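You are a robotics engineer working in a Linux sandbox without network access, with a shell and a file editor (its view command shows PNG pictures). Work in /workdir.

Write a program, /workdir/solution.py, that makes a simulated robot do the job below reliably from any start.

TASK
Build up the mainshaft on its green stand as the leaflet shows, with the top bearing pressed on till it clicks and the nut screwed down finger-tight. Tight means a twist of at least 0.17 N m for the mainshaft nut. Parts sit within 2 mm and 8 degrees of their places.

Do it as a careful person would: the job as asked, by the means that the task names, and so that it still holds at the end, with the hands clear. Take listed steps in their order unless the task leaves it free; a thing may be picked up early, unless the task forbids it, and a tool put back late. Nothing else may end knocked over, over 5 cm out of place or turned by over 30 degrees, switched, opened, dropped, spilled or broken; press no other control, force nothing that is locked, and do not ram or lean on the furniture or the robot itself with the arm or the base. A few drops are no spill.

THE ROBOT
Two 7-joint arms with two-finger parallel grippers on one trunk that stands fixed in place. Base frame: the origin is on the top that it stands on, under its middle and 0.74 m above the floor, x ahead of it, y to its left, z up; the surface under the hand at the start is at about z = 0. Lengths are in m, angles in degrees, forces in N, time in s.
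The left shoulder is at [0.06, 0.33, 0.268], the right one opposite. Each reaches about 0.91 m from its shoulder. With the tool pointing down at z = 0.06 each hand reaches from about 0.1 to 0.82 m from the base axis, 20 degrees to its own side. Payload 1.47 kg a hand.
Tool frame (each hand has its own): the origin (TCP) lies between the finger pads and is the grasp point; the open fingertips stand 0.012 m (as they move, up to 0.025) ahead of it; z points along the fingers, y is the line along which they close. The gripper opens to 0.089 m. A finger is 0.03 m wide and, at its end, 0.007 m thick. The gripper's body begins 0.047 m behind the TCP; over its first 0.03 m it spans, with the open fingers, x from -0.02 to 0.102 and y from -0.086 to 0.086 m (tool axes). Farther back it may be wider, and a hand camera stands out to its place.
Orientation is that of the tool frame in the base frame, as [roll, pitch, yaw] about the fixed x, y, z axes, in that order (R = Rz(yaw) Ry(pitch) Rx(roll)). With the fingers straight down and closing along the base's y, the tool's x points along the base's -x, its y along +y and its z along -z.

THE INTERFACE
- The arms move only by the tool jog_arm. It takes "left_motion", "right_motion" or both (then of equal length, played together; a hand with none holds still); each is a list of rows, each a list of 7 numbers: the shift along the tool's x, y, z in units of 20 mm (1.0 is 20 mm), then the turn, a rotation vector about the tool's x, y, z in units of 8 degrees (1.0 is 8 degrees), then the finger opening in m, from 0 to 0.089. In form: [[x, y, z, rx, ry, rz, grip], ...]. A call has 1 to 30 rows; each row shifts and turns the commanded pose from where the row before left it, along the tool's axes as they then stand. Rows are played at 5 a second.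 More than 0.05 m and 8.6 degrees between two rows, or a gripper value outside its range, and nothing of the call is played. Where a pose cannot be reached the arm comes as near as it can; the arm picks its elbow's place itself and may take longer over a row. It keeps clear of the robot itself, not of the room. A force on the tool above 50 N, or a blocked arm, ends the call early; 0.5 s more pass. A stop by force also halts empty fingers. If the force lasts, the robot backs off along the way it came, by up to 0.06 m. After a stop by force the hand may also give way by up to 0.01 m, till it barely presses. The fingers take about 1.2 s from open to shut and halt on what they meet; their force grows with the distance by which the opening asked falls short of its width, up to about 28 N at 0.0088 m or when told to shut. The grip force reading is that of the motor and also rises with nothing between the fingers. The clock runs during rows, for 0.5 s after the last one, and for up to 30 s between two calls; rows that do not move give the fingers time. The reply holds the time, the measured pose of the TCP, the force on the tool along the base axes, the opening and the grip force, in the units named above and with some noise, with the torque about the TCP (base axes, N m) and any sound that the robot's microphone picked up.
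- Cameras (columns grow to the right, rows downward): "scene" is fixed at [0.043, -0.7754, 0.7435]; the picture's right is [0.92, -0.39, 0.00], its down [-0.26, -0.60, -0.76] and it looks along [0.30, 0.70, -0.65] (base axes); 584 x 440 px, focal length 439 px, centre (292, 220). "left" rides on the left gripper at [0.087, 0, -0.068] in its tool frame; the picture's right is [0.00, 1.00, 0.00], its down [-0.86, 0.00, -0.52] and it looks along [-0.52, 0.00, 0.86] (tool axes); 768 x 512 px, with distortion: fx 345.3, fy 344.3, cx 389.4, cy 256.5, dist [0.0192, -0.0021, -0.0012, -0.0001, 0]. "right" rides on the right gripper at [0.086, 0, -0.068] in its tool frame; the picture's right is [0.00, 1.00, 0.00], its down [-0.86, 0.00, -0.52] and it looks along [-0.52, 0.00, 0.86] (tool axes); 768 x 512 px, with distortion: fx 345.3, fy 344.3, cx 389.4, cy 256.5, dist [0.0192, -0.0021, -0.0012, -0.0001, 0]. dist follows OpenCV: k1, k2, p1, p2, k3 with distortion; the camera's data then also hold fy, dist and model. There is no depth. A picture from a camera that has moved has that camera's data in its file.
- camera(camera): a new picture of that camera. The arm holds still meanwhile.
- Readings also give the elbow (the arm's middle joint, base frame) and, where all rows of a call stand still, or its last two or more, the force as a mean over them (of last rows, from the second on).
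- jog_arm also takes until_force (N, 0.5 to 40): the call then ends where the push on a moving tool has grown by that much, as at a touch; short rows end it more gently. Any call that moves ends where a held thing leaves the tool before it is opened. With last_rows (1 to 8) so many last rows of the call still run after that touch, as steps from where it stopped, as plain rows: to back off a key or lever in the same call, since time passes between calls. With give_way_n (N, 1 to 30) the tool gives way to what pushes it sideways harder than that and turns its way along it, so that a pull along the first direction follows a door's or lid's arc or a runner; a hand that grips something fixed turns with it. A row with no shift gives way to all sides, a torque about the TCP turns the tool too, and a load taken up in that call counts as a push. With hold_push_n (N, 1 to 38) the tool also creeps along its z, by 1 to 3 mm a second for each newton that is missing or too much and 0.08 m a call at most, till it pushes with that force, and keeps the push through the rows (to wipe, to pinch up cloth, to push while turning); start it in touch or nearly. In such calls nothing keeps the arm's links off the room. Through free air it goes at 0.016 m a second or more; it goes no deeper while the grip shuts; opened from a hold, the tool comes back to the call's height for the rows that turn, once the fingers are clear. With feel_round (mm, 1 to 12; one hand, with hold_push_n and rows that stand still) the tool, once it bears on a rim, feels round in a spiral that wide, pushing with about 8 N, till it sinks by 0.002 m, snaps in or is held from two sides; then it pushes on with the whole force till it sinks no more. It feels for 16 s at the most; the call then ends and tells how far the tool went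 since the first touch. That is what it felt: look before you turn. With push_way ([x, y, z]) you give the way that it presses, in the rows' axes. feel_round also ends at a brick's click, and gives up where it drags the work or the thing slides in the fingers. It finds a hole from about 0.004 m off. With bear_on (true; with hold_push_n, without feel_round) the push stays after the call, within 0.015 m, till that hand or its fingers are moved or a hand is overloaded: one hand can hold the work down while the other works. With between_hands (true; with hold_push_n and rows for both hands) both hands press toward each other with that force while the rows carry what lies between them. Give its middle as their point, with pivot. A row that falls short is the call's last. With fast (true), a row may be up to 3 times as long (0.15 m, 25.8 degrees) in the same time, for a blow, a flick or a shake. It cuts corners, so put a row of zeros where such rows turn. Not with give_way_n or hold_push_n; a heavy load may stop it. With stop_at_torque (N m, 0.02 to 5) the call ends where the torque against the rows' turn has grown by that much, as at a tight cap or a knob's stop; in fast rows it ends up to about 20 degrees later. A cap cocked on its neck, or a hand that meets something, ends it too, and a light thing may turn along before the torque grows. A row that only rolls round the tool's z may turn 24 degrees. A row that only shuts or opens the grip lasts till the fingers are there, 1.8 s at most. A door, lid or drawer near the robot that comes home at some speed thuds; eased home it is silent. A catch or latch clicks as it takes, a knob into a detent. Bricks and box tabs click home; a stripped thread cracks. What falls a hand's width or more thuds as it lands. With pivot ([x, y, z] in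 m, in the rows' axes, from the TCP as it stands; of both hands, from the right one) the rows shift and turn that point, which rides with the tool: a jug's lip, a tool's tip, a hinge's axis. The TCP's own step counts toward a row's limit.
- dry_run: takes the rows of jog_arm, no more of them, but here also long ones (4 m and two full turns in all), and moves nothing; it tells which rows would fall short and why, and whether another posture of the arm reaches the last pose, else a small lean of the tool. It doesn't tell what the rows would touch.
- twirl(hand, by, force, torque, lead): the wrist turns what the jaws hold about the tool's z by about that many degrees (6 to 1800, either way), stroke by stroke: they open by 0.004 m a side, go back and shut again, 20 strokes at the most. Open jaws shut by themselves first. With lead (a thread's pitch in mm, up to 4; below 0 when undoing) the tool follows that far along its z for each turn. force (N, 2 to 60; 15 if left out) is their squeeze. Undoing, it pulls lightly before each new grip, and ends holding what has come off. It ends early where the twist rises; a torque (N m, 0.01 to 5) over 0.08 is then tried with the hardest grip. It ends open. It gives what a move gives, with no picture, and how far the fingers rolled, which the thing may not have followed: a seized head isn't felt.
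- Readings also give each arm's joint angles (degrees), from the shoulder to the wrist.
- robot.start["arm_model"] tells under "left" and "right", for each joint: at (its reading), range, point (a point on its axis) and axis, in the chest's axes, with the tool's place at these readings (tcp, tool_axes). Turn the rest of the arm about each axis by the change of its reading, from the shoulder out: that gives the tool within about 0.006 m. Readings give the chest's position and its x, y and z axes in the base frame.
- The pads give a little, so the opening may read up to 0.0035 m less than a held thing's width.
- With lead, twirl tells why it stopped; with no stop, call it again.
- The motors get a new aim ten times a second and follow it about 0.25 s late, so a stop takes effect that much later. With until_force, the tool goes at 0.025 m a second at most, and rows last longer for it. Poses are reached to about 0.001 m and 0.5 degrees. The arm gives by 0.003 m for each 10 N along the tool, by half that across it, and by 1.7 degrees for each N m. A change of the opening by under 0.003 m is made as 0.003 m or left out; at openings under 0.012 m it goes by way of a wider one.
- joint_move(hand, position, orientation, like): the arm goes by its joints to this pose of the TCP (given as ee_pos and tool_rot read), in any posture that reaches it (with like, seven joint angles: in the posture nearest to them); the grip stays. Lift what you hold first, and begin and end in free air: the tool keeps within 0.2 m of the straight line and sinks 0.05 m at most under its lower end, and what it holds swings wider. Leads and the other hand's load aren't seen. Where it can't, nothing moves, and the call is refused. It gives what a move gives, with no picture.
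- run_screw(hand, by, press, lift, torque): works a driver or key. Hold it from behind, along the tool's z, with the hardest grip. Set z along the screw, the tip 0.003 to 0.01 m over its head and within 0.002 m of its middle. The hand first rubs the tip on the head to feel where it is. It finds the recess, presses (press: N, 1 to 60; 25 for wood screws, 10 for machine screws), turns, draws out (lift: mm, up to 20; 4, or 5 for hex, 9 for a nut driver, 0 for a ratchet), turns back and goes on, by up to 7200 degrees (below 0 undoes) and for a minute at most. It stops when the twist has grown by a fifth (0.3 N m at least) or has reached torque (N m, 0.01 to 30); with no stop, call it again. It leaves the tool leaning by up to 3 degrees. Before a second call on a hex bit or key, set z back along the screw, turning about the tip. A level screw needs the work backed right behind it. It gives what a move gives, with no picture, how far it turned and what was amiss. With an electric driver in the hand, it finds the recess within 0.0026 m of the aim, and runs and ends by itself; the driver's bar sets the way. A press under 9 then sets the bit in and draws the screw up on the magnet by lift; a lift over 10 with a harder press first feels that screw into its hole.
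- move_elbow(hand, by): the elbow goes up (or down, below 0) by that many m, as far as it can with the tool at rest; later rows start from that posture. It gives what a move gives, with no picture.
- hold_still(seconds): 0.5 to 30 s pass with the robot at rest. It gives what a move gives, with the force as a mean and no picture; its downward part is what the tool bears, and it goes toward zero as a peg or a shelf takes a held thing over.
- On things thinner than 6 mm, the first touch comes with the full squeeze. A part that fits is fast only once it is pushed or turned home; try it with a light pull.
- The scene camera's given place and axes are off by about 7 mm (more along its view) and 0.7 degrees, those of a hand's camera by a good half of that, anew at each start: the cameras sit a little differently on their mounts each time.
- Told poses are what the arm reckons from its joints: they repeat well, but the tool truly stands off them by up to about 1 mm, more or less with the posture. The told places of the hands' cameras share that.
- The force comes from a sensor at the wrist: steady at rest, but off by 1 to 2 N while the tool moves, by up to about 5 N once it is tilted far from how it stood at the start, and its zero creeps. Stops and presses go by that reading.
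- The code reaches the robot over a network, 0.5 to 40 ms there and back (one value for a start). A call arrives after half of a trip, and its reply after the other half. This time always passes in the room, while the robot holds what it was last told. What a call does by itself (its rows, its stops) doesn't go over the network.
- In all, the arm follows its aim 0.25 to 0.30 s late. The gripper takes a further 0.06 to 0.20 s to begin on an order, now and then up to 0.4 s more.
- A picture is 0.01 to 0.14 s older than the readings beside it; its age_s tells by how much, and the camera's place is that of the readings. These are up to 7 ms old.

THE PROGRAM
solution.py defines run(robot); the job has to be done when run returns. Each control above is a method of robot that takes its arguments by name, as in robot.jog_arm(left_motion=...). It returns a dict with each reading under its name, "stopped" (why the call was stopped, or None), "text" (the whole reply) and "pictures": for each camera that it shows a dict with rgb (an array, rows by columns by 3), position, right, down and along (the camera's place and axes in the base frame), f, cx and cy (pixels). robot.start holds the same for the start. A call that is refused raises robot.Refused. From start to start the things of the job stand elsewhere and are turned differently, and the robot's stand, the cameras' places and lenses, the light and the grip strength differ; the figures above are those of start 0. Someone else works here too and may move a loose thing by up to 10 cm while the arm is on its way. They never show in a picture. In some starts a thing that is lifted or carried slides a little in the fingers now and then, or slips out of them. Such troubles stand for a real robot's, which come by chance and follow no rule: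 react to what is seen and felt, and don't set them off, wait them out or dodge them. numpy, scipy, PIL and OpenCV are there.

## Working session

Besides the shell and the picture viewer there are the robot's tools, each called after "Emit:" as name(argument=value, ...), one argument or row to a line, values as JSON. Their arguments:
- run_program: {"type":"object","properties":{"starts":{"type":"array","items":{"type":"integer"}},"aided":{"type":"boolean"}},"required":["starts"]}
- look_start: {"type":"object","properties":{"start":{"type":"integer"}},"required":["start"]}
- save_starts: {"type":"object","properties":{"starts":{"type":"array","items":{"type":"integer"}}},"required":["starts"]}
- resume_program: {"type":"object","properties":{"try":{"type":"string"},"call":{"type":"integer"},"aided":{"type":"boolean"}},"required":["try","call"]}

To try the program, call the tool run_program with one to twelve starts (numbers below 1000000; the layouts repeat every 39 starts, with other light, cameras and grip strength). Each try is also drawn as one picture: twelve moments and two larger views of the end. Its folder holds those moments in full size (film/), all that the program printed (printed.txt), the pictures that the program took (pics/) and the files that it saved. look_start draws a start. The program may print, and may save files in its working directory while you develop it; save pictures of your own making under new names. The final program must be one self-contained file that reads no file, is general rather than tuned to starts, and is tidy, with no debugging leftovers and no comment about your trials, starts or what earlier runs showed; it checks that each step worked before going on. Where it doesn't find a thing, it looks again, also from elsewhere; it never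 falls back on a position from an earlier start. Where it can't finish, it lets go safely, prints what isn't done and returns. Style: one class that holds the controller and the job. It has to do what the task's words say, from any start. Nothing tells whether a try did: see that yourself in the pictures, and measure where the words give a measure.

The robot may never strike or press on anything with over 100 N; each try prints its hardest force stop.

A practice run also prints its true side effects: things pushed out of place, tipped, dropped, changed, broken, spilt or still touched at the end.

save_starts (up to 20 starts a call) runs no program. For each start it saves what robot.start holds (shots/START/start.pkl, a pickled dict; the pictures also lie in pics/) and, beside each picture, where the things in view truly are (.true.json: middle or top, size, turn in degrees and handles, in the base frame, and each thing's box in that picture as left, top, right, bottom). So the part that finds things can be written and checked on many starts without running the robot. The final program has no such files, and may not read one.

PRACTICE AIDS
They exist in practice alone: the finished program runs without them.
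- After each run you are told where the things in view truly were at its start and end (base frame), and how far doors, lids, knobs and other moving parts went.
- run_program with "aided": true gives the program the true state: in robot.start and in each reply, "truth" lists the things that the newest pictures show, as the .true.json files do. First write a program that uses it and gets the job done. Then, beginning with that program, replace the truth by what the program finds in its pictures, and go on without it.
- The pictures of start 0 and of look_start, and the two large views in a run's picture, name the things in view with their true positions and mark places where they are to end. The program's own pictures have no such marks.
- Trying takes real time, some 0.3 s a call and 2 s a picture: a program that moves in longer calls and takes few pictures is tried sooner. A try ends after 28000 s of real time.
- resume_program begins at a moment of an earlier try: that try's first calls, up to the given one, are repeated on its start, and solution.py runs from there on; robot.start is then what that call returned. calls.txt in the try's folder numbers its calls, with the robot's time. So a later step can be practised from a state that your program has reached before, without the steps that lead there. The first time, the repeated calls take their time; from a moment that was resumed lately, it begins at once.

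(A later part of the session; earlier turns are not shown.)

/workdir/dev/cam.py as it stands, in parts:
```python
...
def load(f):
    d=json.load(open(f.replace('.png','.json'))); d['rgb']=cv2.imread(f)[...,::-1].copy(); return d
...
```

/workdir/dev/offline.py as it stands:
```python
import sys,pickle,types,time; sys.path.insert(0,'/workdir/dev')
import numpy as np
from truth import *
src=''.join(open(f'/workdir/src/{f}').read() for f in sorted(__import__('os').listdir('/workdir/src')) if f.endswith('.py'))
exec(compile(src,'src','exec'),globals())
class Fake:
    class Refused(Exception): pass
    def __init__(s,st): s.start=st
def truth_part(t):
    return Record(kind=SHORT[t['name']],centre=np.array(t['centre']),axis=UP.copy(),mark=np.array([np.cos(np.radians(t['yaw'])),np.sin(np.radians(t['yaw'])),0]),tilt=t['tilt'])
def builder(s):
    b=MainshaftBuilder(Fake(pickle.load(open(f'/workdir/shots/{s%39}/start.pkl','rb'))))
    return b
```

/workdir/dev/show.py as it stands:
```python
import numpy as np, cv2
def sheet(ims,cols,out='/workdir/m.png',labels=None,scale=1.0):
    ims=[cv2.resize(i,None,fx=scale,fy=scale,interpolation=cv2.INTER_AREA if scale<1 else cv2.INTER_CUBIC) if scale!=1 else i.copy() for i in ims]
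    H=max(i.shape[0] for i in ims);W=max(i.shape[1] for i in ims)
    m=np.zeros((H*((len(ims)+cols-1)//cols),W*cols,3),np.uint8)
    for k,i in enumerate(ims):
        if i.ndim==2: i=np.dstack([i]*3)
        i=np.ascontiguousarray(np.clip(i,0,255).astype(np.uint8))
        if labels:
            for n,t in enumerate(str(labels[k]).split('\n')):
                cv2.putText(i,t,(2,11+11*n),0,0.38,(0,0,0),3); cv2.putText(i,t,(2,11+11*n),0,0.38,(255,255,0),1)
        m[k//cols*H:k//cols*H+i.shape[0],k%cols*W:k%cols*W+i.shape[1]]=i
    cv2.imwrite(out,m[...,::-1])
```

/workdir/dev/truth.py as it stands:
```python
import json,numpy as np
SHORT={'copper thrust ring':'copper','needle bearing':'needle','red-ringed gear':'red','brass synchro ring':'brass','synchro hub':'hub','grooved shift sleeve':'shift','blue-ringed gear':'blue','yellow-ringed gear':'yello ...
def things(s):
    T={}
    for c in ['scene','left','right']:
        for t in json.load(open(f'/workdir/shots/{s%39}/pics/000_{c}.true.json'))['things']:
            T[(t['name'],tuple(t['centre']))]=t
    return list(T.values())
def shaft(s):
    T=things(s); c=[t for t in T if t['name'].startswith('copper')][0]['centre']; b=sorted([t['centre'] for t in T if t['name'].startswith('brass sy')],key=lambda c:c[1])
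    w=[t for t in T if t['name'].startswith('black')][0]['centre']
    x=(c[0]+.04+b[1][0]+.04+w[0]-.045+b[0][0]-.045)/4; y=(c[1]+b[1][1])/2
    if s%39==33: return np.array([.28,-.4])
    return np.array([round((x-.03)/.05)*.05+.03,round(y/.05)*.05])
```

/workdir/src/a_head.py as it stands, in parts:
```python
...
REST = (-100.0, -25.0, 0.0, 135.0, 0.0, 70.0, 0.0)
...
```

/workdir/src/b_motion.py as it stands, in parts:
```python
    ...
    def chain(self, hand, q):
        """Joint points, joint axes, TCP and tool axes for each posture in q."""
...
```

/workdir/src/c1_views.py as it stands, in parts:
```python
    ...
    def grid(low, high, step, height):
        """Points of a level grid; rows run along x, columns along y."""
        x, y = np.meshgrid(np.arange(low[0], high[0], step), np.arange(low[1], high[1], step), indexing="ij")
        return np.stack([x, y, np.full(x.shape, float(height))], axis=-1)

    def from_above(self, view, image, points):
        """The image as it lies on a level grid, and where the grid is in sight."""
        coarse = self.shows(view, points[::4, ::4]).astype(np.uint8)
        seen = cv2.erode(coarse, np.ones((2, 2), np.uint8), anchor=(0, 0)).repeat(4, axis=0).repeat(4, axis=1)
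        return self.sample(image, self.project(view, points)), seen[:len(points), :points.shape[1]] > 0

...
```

Emit:
run_program(
  starts=[1,4,9,17,28,29],
  aided=true,
)

```text
start 1: the program ran to its end; ended at 75 s after 64 calls; force stops 0; side effects: none; picture: runs/017_start1/film.png
truly, at the start (base frame, m): copper thrust ring middle [0.227, -0.116, 0.019], turned -91.0 degrees; needle bearing middle [0.513, 0.258, 0.013], turned -29.0 degrees; red-ringed gear middle [0.39, 0.294, 0.022], turned -84.0 degrees; brass synchro ring middle [0.24, 0.12, 0.02], turned -57.0 degrees; synchro hub middle [0.427, 0.025, 0.009], turned 11.0 degrees; grooved shift sleeve middle [0.389, 0.182, 0.021], turned -143.0 degrees; brass synchro ring middle [0.311, -0.202, 0.02], turned -25.0 degrees; needle bearing middle [0.414, -0.065, 0.017], turned -133.0 degrees; blue-ringed gear middle [0.17, -0.249, 0.018], turned 2.0 degrees; yellow-ringed gear middle [0.216, 0.308, 0.018], turned 15.0 degrees; distance sleeve middle [0.278, 0.044, 0.016], turned 175.0 degrees; green-ringed gear middle [0.482, -0.368, 0.008], turned 138.0 degrees; black lock washer middle [0.325, 0.29, 0.019], turned 53.0 degrees; mainshaft bearing middle [0.304, -0.411, 0.007], turned -126.0 degrees; mainshaft nut middle [0.107, -0.007, 0.007], turned 30.0 degrees; pump gear middle [0.26, 0.41, 0.036], turned -90.0 degrees
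truly, at the end (base frame, m): copper thrust ring middle [0.227, -0.116, 0.019], turned -91.0 degrees; needle bearing middle [0.513, 0.258, 0.013], turned -29.0 degrees; red-ringed gear middle [0.39, 0.294, 0.022], turned -84.0 degrees; brass synchro ring middle [0.24, 0.12, 0.02], turned -57.0 degrees; synchro hub middle [0.427, 0.025, 0.009], turned 11.0 degrees; grooved shift sleeve middle [0.389, 0.182, 0.021], turned -143.0 degrees; brass synchro ring middle [0.311, -0.202, 0.02], turned -25.0 degrees; needle bearing middle [0.414, -0.065, 0.017], turned -133.0 degrees; blue-ringed gear middle [0.17, -0.249, 0.018], turned 2.0 degrees; yellow-ringed gear middle [0.216, 0.308, 0.018], turned 15.0 degrees; distance sleeve middle [0.278, 0.044, 0.016], turned 175.0 degrees; green-ringed gear middle [0.482, -0.368, 0.008], turned 138.0 degrees; black lock washer middle [0.325, 0.29, 0.019], turned 53.0 degrees; mainshaft bearing middle [0.304, -0.411, 0.007], turned -126.0 degrees; mainshaft nut middle [0.107, -0.007, 0.007], turned 30.0 degrees; right gear board middle [0.311, -0.202, 0.009], turned -91.0 degrees
stand [ 0.282 -0.002] [0.28 0.  ] 1
left True
left 6 7 37.5 47
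right True
right 6 7 74.7 104

start 4: the program ran to its end; ended at 86 s after 68 calls; force stops 0; side effects: none; picture: runs/017_start4/film.png
truly, at the start (base frame, m): copper thrust ring middle [0.24, -0.22, 0.019], turned -90.0 degrees; red-ringed gear middle [0.429, 0.19, 0.022], turned 107.0 degrees; brass synchro ring middle [0.25, 0.021, 0.02], turned -59.0 degrees; synchro hub middle [0.136, -0.479, 0.009], turned 108.0 degrees; grooved shift sleeve middle [0.169, -0.12, 0.012], turned 104.0 degrees; brass synchro ring middle [0.325, -0.305, 0.02], turned -24.0 degrees; needle bearing middle [0.286, -0.519, 0.013], turned 174.0 degrees; blue-ringed gear middle [0.103, -0.242, 0.013], turned 83.0 degrees; yellow-ringed gear middle [0.416, -0.078, 0.009], turned -144.0 degrees; distance sleeve middle [0.203, 0.19, 0.011], turned 123.0 degrees; green-ringed gear middle [0.396, -0.181, 0.017], turned 159.0 degrees; black lock washer middle [0.34, 0.188, 0.019], turned 51.0 degrees; mainshaft bearing middle [0.408, -0.433, 0.015], turned -18.0 degrees; mainshaft nut middle [0.451, 0.011, 0.016], turned -106.0 degrees; left gear board middle [0.338, 0.103, 0.009], turned -92.0 degrees; mainshaft leaflet middle [0.608, -0.08, 0.133], turned -85.0 degrees
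truly, at the end (base frame, m): copper thrust ring middle [0.24, -0.22, 0.019], turned -90.0 degrees; needle bearing middle [0.078, 0.036, 0.013], turned -30.0 degrees; red-ringed gear middle [0.429, 0.19, 0.022], turned 107.0 degrees; brass synchro ring middle [0.25, 0.021, 0.02], turned -59.0 degrees; synchro hub middle [0.136, -0.479, 0.009], turned 108.0 degrees; grooved shift sleeve middle [0.169, -0.12, 0.012], turned 104.0 degrees; brass synchro ring middle [0.325, -0.305, 0.02], turned -24.0 degrees; needle bearing middle [0.286, -0.519, 0.013], turned 174.0 degrees; blue-ringed gear middle [0.103, -0.242, 0.013], turned 83.0 degrees; yellow-ringed gear middle [0.416, -0.078, 0.009], turned -144.0 degrees; distance sleeve middle [0.203, 0.19, 0.011], turned 123.0 degrees; green-ringed gear middle [0.396, -0.181, 0.017], turned 159.0 degrees; black lock washer middle [0.34, 0.188, 0.019], turned 51.0 degrees; mainshaft bearing middle [0.408, -0.433, 0.015], turned -18.0 degrees; mainshaft nut middle [0.451, 0.011, 0.016], turned -106.0 degrees; right gear board middle [0.325, -0.305, 0.009], turned -90.0 degrees
stand [ 0.278 -0.102] [ 0.28 -0.1 ] 1
left True
left 6 7 38.1 49
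right True
right 6 7 85.8 118

start 9: the program ran to its end; ended at 61 s after 49 calls; force stops 4, the hardest at 50 N; side effects: none; picture: runs/017_start9/film.png
truly, at the start (base frame, m): copper thrust ring middle [0.19, -0.47, 0.019], turned -90.0 degrees; needle bearing middle [0.318, -0.24, 0.022], turned -85.0 degrees; red-ringed gear middle [0.36, -0.145, 0.022], turned -68.0 degrees; brass synchro ring middle [0.19, -0.23, 0.02], turned -57.0 degrees; synchro hub middle [0.186, -0.73, 0.009], turned 0.0 degrees; grooved shift sleeve middle [0.0, -0.195, 0.012], turned -107.0 degrees; brass synchro ring middle [0.275, -0.555, 0.02], turned -24.0 degrees; needle bearing middle [0.386, -0.628, 0.022], turned -82.0 degrees; blue-ringed gear middle [0.277, -0.455, 0.022], turned 1.0 degrees; yellow-ringed gear middle [0.327, -0.349, 0.009], turned 92.0 degrees; distance sleeve middle [0.191, -0.025, 0.015], turned -137.0 degrees; green-ringed gear middle [0.4, -0.373, 0.008], turned -174.0 degrees; black lock washer middle [0.275, -0.06, 0.019], turned 53.0 degrees; mainshaft bearing middle [0.068, -0.711, 0.007], turned -100.0 degrees; mainshaft nut middle [0.458, -0.076, 0.007], turned -72.0 degrees; flange nut middle [0.24, 0.174, 0.082], turned -90.0 degrees
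truly, at the end (base frame, m): copper thrust ring middle [0.19, -0.47, 0.019], turned -90.0 degrees; needle bearing middle [0.318, -0.24, 0.022], turned -85.0 degrees; red-ringed gear middle [0.36, -0.145, 0.022], turned -68.0 degrees; brass synchro ring middle [0.19, -0.23, 0.02], turned -57.0 degrees; synchro hub middle [0.186, -0.73, 0.009], turned 0.0 degrees; grooved shift sleeve middle [0.0, -0.195, 0.012], turned -107.0 degrees; brass synchro ring middle [0.275, -0.555, 0.02], turned -24.0 degrees; needle bearing middle [0.386, -0.628, 0.022], turned -82.0 degrees; blue-ringed gear middle [0.277, -0.455, 0.022], turned 1.0 degrees; yellow-ringed gear middle [0.327, -0.349, 0.009], turned 92.0 degrees; distance sleeve middle [0.191, -0.025, 0.015], turned -137.0 degrees; green-ringed gear middle [0.4, -0.373, 0.008], turned -174.0 degrees; black lock washer middle [0.275, -0.06, 0.019], turned 53.0 degrees; mainshaft bearing middle [0.068, -0.711, 0.007], turned -100.0 degrees; mainshaft nut middle [0.458, -0.076, 0.007], turned -72.0 degrees; right gear board middle [0.275, -0.555, 0.009], turned -90.0 degrees
stand [ 0.235 -0.338] [ 0.23 -0.35] 1
left True
left 0 5 19.2 25
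right False
right 6 7 61.1 96

start 17: the program ran to its end; ended at 75 s after 64 calls; force stops 0; side effects: none; picture: runs/017_start17/film.png
truly, at the start (base frame, m): copper thrust ring middle [0.24, -0.12, 0.019], turned -90.0 degrees; needle bearing middle [0.437, 0.199, 0.022], turned 70.0 degrees; red-ringed gear middle [0.386, 0.019, 0.013], turned -18.0 degrees; brass synchro ring middle [0.247, 0.113, 0.02], turned -57.0 degrees; synchro hub middle [0.089, -0.065, 0.009], turned 68.0 degrees; grooved shift sleeve middle [0.155, 0.064, 0.012], turned -76.0 degrees; brass synchro ring middle [0.325, -0.205, 0.02], turned -24.0 degrees; needle bearing middle [0.357, -0.363, 0.015], turned 177.0 degrees; blue-ringed gear middle [0.441, -0.211, 0.022], turned 26.0 degrees; yellow-ringed gear middle [0.212, 0.216, 0.018], turned 80.0 degrees; distance sleeve middle [0.42, 0.289, 0.015], turned -98.0 degrees; green-ringed gear middle [0.417, -0.329, 0.017], turned 160.0 degrees; black lock washer middle [0.333, 0.283, 0.019], turned 53.0 degrees; mainshaft bearing middle [0.193, -0.218, 0.014], turned 175.0 degrees; mainshaft nut middle [0.46, -0.044, 0.007], turned -154.0 degrees; right gear board middle [0.325, -0.205, 0.009], turned -90.0 degrees
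truly, at the end (base frame, m): copper thrust ring middle [0.24, -0.12, 0.019], turned -90.0 degrees; needle bearing middle [0.437, 0.199, 0.022], turned 70.0 degrees; red-ringed gear middle [0.386, 0.019, 0.013], turned -18.0 degrees; brass synchro ring middle [0.247, 0.113, 0.02], turned -57.0 degrees; synchro hub middle [0.089, -0.065, 0.009], turned 68.0 degrees; grooved shift sleeve middle [0.155, 0.064, 0.012], turned -76.0 degrees; brass synchro ring middle [0.325, -0.205, 0.02], turned -24.0 degrees; needle bearing middle [0.357, -0.363, 0.015], turned 177.0 degrees; blue-ringed gear middle [0.441, -0.211, 0.022], turned 26.0 degrees; yellow-ringed gear middle [0.212, 0.216, 0.018], turned 80.0 degrees; distance sleeve middle [0.42, 0.289, 0.015], turned -98.0 degrees; green-ringed gear middle [0.417, -0.329, 0.017], turned 160.0 degrees; black lock washer middle [0.333, 0.283, 0.019], turned 53.0 degrees; mainshaft bearing middle [0.193, -0.218, 0.014], turned 175.0 degrees; mainshaft nut middle [0.46, -0.044, 0.007], turned -154.0 degrees; right gear board middle [0.325, -0.205, 0.009], turned -90.0 degrees
stand [ 0.28  -0.002] [0.28 0.  ] 1
left True
left 6 7 36.9 46
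right True
right 6 7 74.5 104

start 28: the program ran to its end; ended at 64 s after 51 calls; force stops 0; side effects: none; picture: runs/017_start28/film.png
truly, at the start (base frame, m): copper thrust ring middle [0.195, -0.361, 0.019], turned -88.0 degrees; needle bearing middle [0.08, 0.108, 0.013], turned -134.0 degrees; red-ringed gear middle [0.367, 0.032, 0.022], turned -122.0 degrees; brass synchro ring middle [0.187, -0.138, 0.02], turned -57.0 degrees; synchro hub middle [0.202, -0.64, 0.009], turned 13.0 degrees; grooved shift sleeve middle [0.35, -0.156, 0.021], turned -152.0 degrees; brass synchro ring middle [0.284, -0.442, 0.02], turned -22.0 degrees; needle bearing middle [0.055, -0.413, 0.013], turned 33.0 degrees; blue-ringed gear middle [0.325, -0.297, 0.017], turned 63.0 degrees; yellow-ringed gear middle [0.054, -0.11, 0.009], turned -171.0 degrees; distance sleeve middle [0.319, -0.064, 0.015], turned 55.0 degrees; green-ringed gear middle [0.389, -0.417, 0.017], turned -78.0 degrees; black lock washer middle [0.272, 0.032, 0.019], turned 53.0 degrees; mainshaft bearing middle [0.319, -0.644, 0.007], turned -92.0 degrees; mainshaft nut middle [0.144, -0.223, 0.007], turned -65.0 degrees
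truly, at the end (base frame, m): copper thrust ring middle [0.195, -0.361, 0.019], turned -88.0 degrees; needle bearing middle [0.08, 0.108, 0.013], turned -134.0 degrees; red-ringed gear middle [0.367, 0.032, 0.022], turned -122.0 degrees; brass synchro ring middle [0.187, -0.138, 0.02], turned -57.0 degrees; synchro hub middle [0.202, -0.64, 0.009], turned 13.0 degrees; grooved shift sleeve middle [0.35, -0.156, 0.021], turned -152.0 degrees; brass synchro ring middle [0.284, -0.442, 0.02], turned -22.0 degrees; blue-ringed gear middle [0.325, -0.297, 0.017], turned 63.0 degrees; yellow-ringed gear middle [0.054, -0.11, 0.009], turned -171.0 degrees; distance sleeve middle [0.319, -0.064, 0.015], turned 55.0 degrees; green-ringed gear middle [0.389, -0.417, 0.017], turned -78.0 degrees; black lock washer middle [0.272, 0.032, 0.019], turned 53.0 degrees; mainshaft bearing middle [0.319, -0.644, 0.007], turned -92.0 degrees; mainshaft nut middle [0.144, -0.223, 0.007], turned -65.0 degrees; right gear board middle [0.284, -0.442, 0.009], turned -88.0 degrees; flange nut middle [0.24, 0.386, 0.082], turned -90.0 degrees
stand [ 0.234 -0.254] [ 0.23 -0.25] 1
left True
left 0 6 18.5 25
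right True
right 6 7 64.4 95

start 29: the program ran to its end; ended at 84 s after 68 calls; force stops 0; side effects: none; picture: runs/017_start29/film.png
truly, at the start (base frame, m): copper thrust ring middle [0.147, -0.063, 0.019], turned -91.0 degrees; needle bearing middle [0.063, 0.205, 0.013], turned -70.0 degrees; red-ringed gear middle [0.433, 0.382, 0.022], turned -61.0 degrees; brass synchro ring middle [0.24, 0.22, 0.02], turned -57.0 degrees; synchro hub middle [0.197, -0.252, 0.018], turned 155.0 degrees; grooved shift sleeve middle [0.431, 0.046, 0.012], turned 132.0 degrees; brass synchro ring middle [0.23, -0.149, 0.02], turned -25.0 degrees; needle bearing middle [0.353, 0.054, 0.013], turned 154.0 degrees; blue-ringed gear middle [0.308, -0.239, 0.022], turned 178.0 degrees; yellow-ringed gear middle [0.391, 0.255, 0.018], turned -122.0 degrees; distance sleeve middle [0.196, 0.401, 0.014], turned 139.0 degrees; green-ringed gear middle [0.462, 0.139, 0.008], turned 82.0 degrees; black lock washer middle [0.325, 0.39, 0.019], turned 53.0 degrees; mainshaft bearing middle [0.156, 0.031, 0.007], turned 106.0 degrees; mainshaft nut middle [0.166, 0.153, 0.007], turned -151.0 degrees; flange nut middle [0.29, 0.624, 0.082], turned -90.0 degrees
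truly, at the end (base frame, m): copper thrust ring middle [0.147, -0.063, 0.019], turned -91.0 degrees; needle bearing middle [0.063, 0.205, 0.013], turned -70.0 degrees; red-ringed gear middle [0.433, 0.382, 0.022], turned -61.0 degrees; brass synchro ring middle [0.24, 0.22, 0.02], turned -57.0 degrees; synchro hub middle [0.197, -0.252, 0.018], turned 155.0 degrees; grooved shift sleeve middle [0.431, 0.046, 0.012], turned 132.0 degrees; brass synchro ring middle [0.23, -0.149, 0.02], turned -25.0 degrees; needle bearing middle [0.353, 0.054, 0.013], turned 154.0 degrees; blue-ringed gear middle [0.308, -0.239, 0.022], turned 178.0 degrees; yellow-ringed gear middle [0.391, 0.255, 0.018], turned -122.0 degrees; green-ringed gear middle [0.462, 0.139, 0.008], turned 82.0 degrees; black lock washer middle [0.325, 0.39, 0.019], turned 53.0 degrees; mainshaft bearing middle [0.156, 0.031, 0.007], turned 106.0 degrees; mainshaft nut middle [0.166, 0.153, 0.007], turned -151.0 degrees; right gear board middle [0.23, -0.149, 0.009], turned -91.0 degrees; pump gear middle [0.26, 0.51, 0.036], turned -90.0 degrees
stand [0.281 0.101] [0.23 0.1 ] 2
left True
left 6 7 49.0 59
right True
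right 6 7 84.3 116
```

View /workdir/runs/017_start9/film.png

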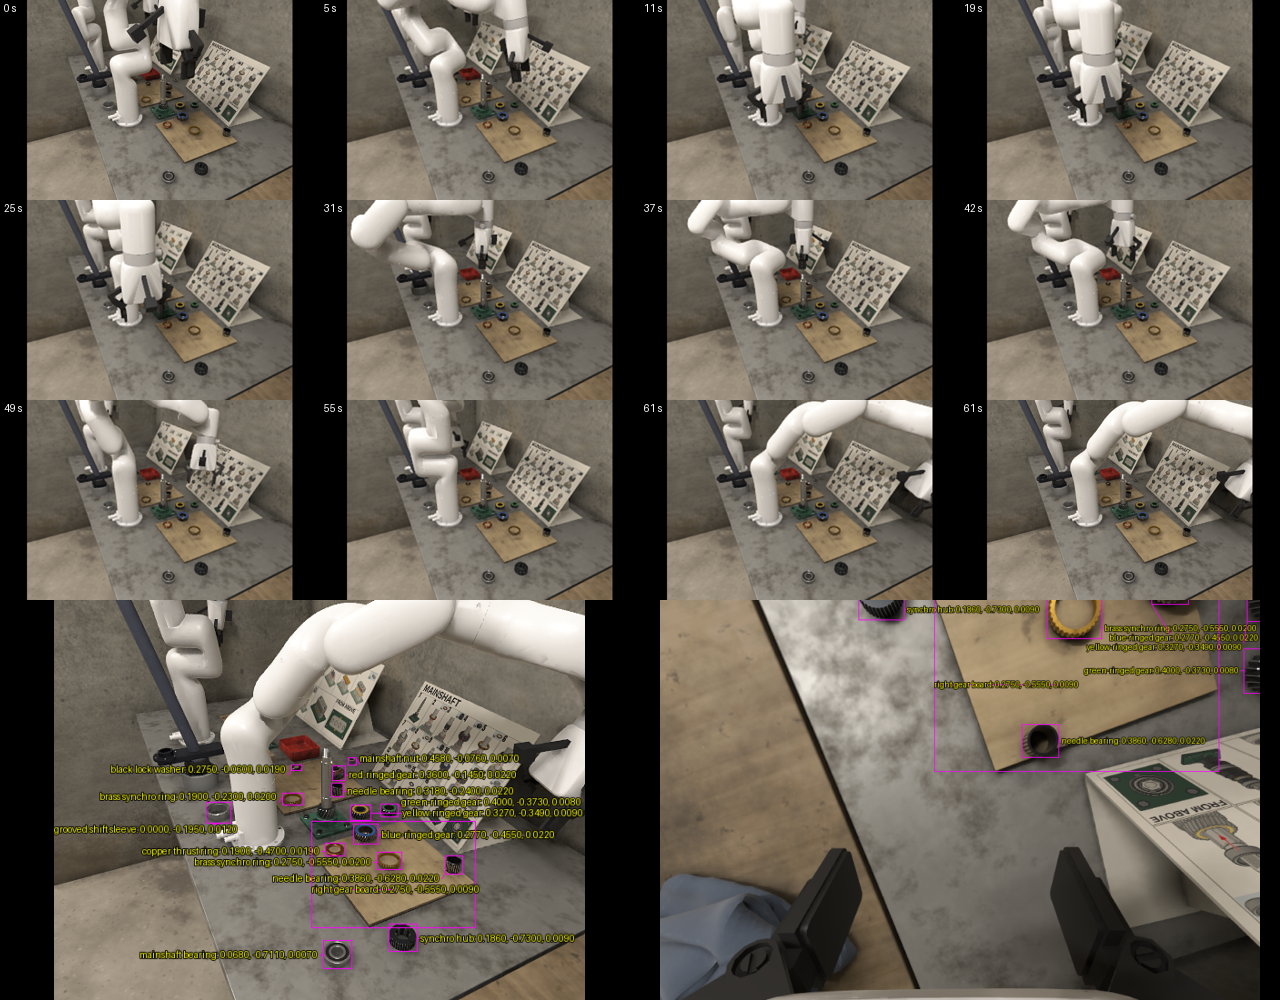

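```bash
cd /workdir; cat runs/017_start9/calls.txt | head -24 | tr '\n' ';'; cat > t.py <<'E'
exec(open('dev/offline.py').read())
from show import *
np.set_printoptions(suppress=True,linewidth=200,precision=3)
b=builder(9)
p,a,t,R=b.chain('left',np.array(REST)); print(p[0],t)
D=pickle.load(open('runs/017_start9/survey.pkl','rb'))
for v in D['views'][:7]: print(v.hand,v.tag,v.q,v.eye)
ims=[]
for v in D['views']:
    if v.tag=='circle': continue
    g=b.grid((-0.1,D['stand'][1]-0.55),(0.6,D['stand'][1]+0.6),0.002,0.015)
    im,seen=b.from_above(v,v.rgb,g); im=im.copy(); im[~seen]=im[~seen]//2+np.array([60,0,60],np.uint8); ims.append(im[::-1,::-1])
sheet(ims,4,scale=0.8)
E
python3 t.py
```

```text
1 3.0 s joint_move;2 3.0 s camera;3 5.2 s joint_move;4 7.0 s joint_move;5 8.5 s joint_move;6 8.5 s camera;7 9.9 s joint_move;8 9.9 s camera;9 11.4 s joint_move;10 11.4 s camera;11 12.9 s joint_move;12 12.9 s camera;13 19.2 s joint_move;14 19.2 s camera;15 21.6 s joint_move;16 23.2 s joint_move;17 24.2 s joint_move;18 25.2 s joint_move;19 26.2 s joint_move;20 29.9 s joint_move;21 30.6 s jog_arm;22 30.7 s camera;23 32.9 s jog_arm;24 32.9 s camera;[[ 0.06   0.33   0.268]
 [ 0.06   0.33   0.268]
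 [ 0.082  0.208  0.534]
 [ 0.073  0.255  0.556]
 [ 0.013  0.598  0.512]
 [ 0.013  0.598  0.512]
 [-0.     0.673  0.415]] [[-0.     0.673  0.265]]
right stand [ 20.5 -74.1   0.4 157.8   0.4  71.3  -0.7] [ 0.328 -0.226  0.417]
left survey [  34.2  -12.5   -0.2  134.3   20.3   66.7 -119.3] [0.277 0.034 0.3  ]
left survey [  58.2  -32.8    0.2  150.4   18.5   72.7 -124.1] [0.082 0.067 0.299]
left survey [  22.7   -3.7   -1.7  125.4   20.9   66.1 -117.7] [0.386 0.071 0.3  ]
left survey [  59.2  -13.4    0.1  135.1   20.5   66.9 -119.7] [ 0.128 -0.026  0.3  ]
left survey [ 57.1   9.3   5.8 109.   -9.6  85.5 161.9] [0.277 0.033 0.299]
right circle [   0.4  -65.4   -1.7  157.2   -1.8   88.4 -147.7] [ 0.164 -0.292  0.323]
```

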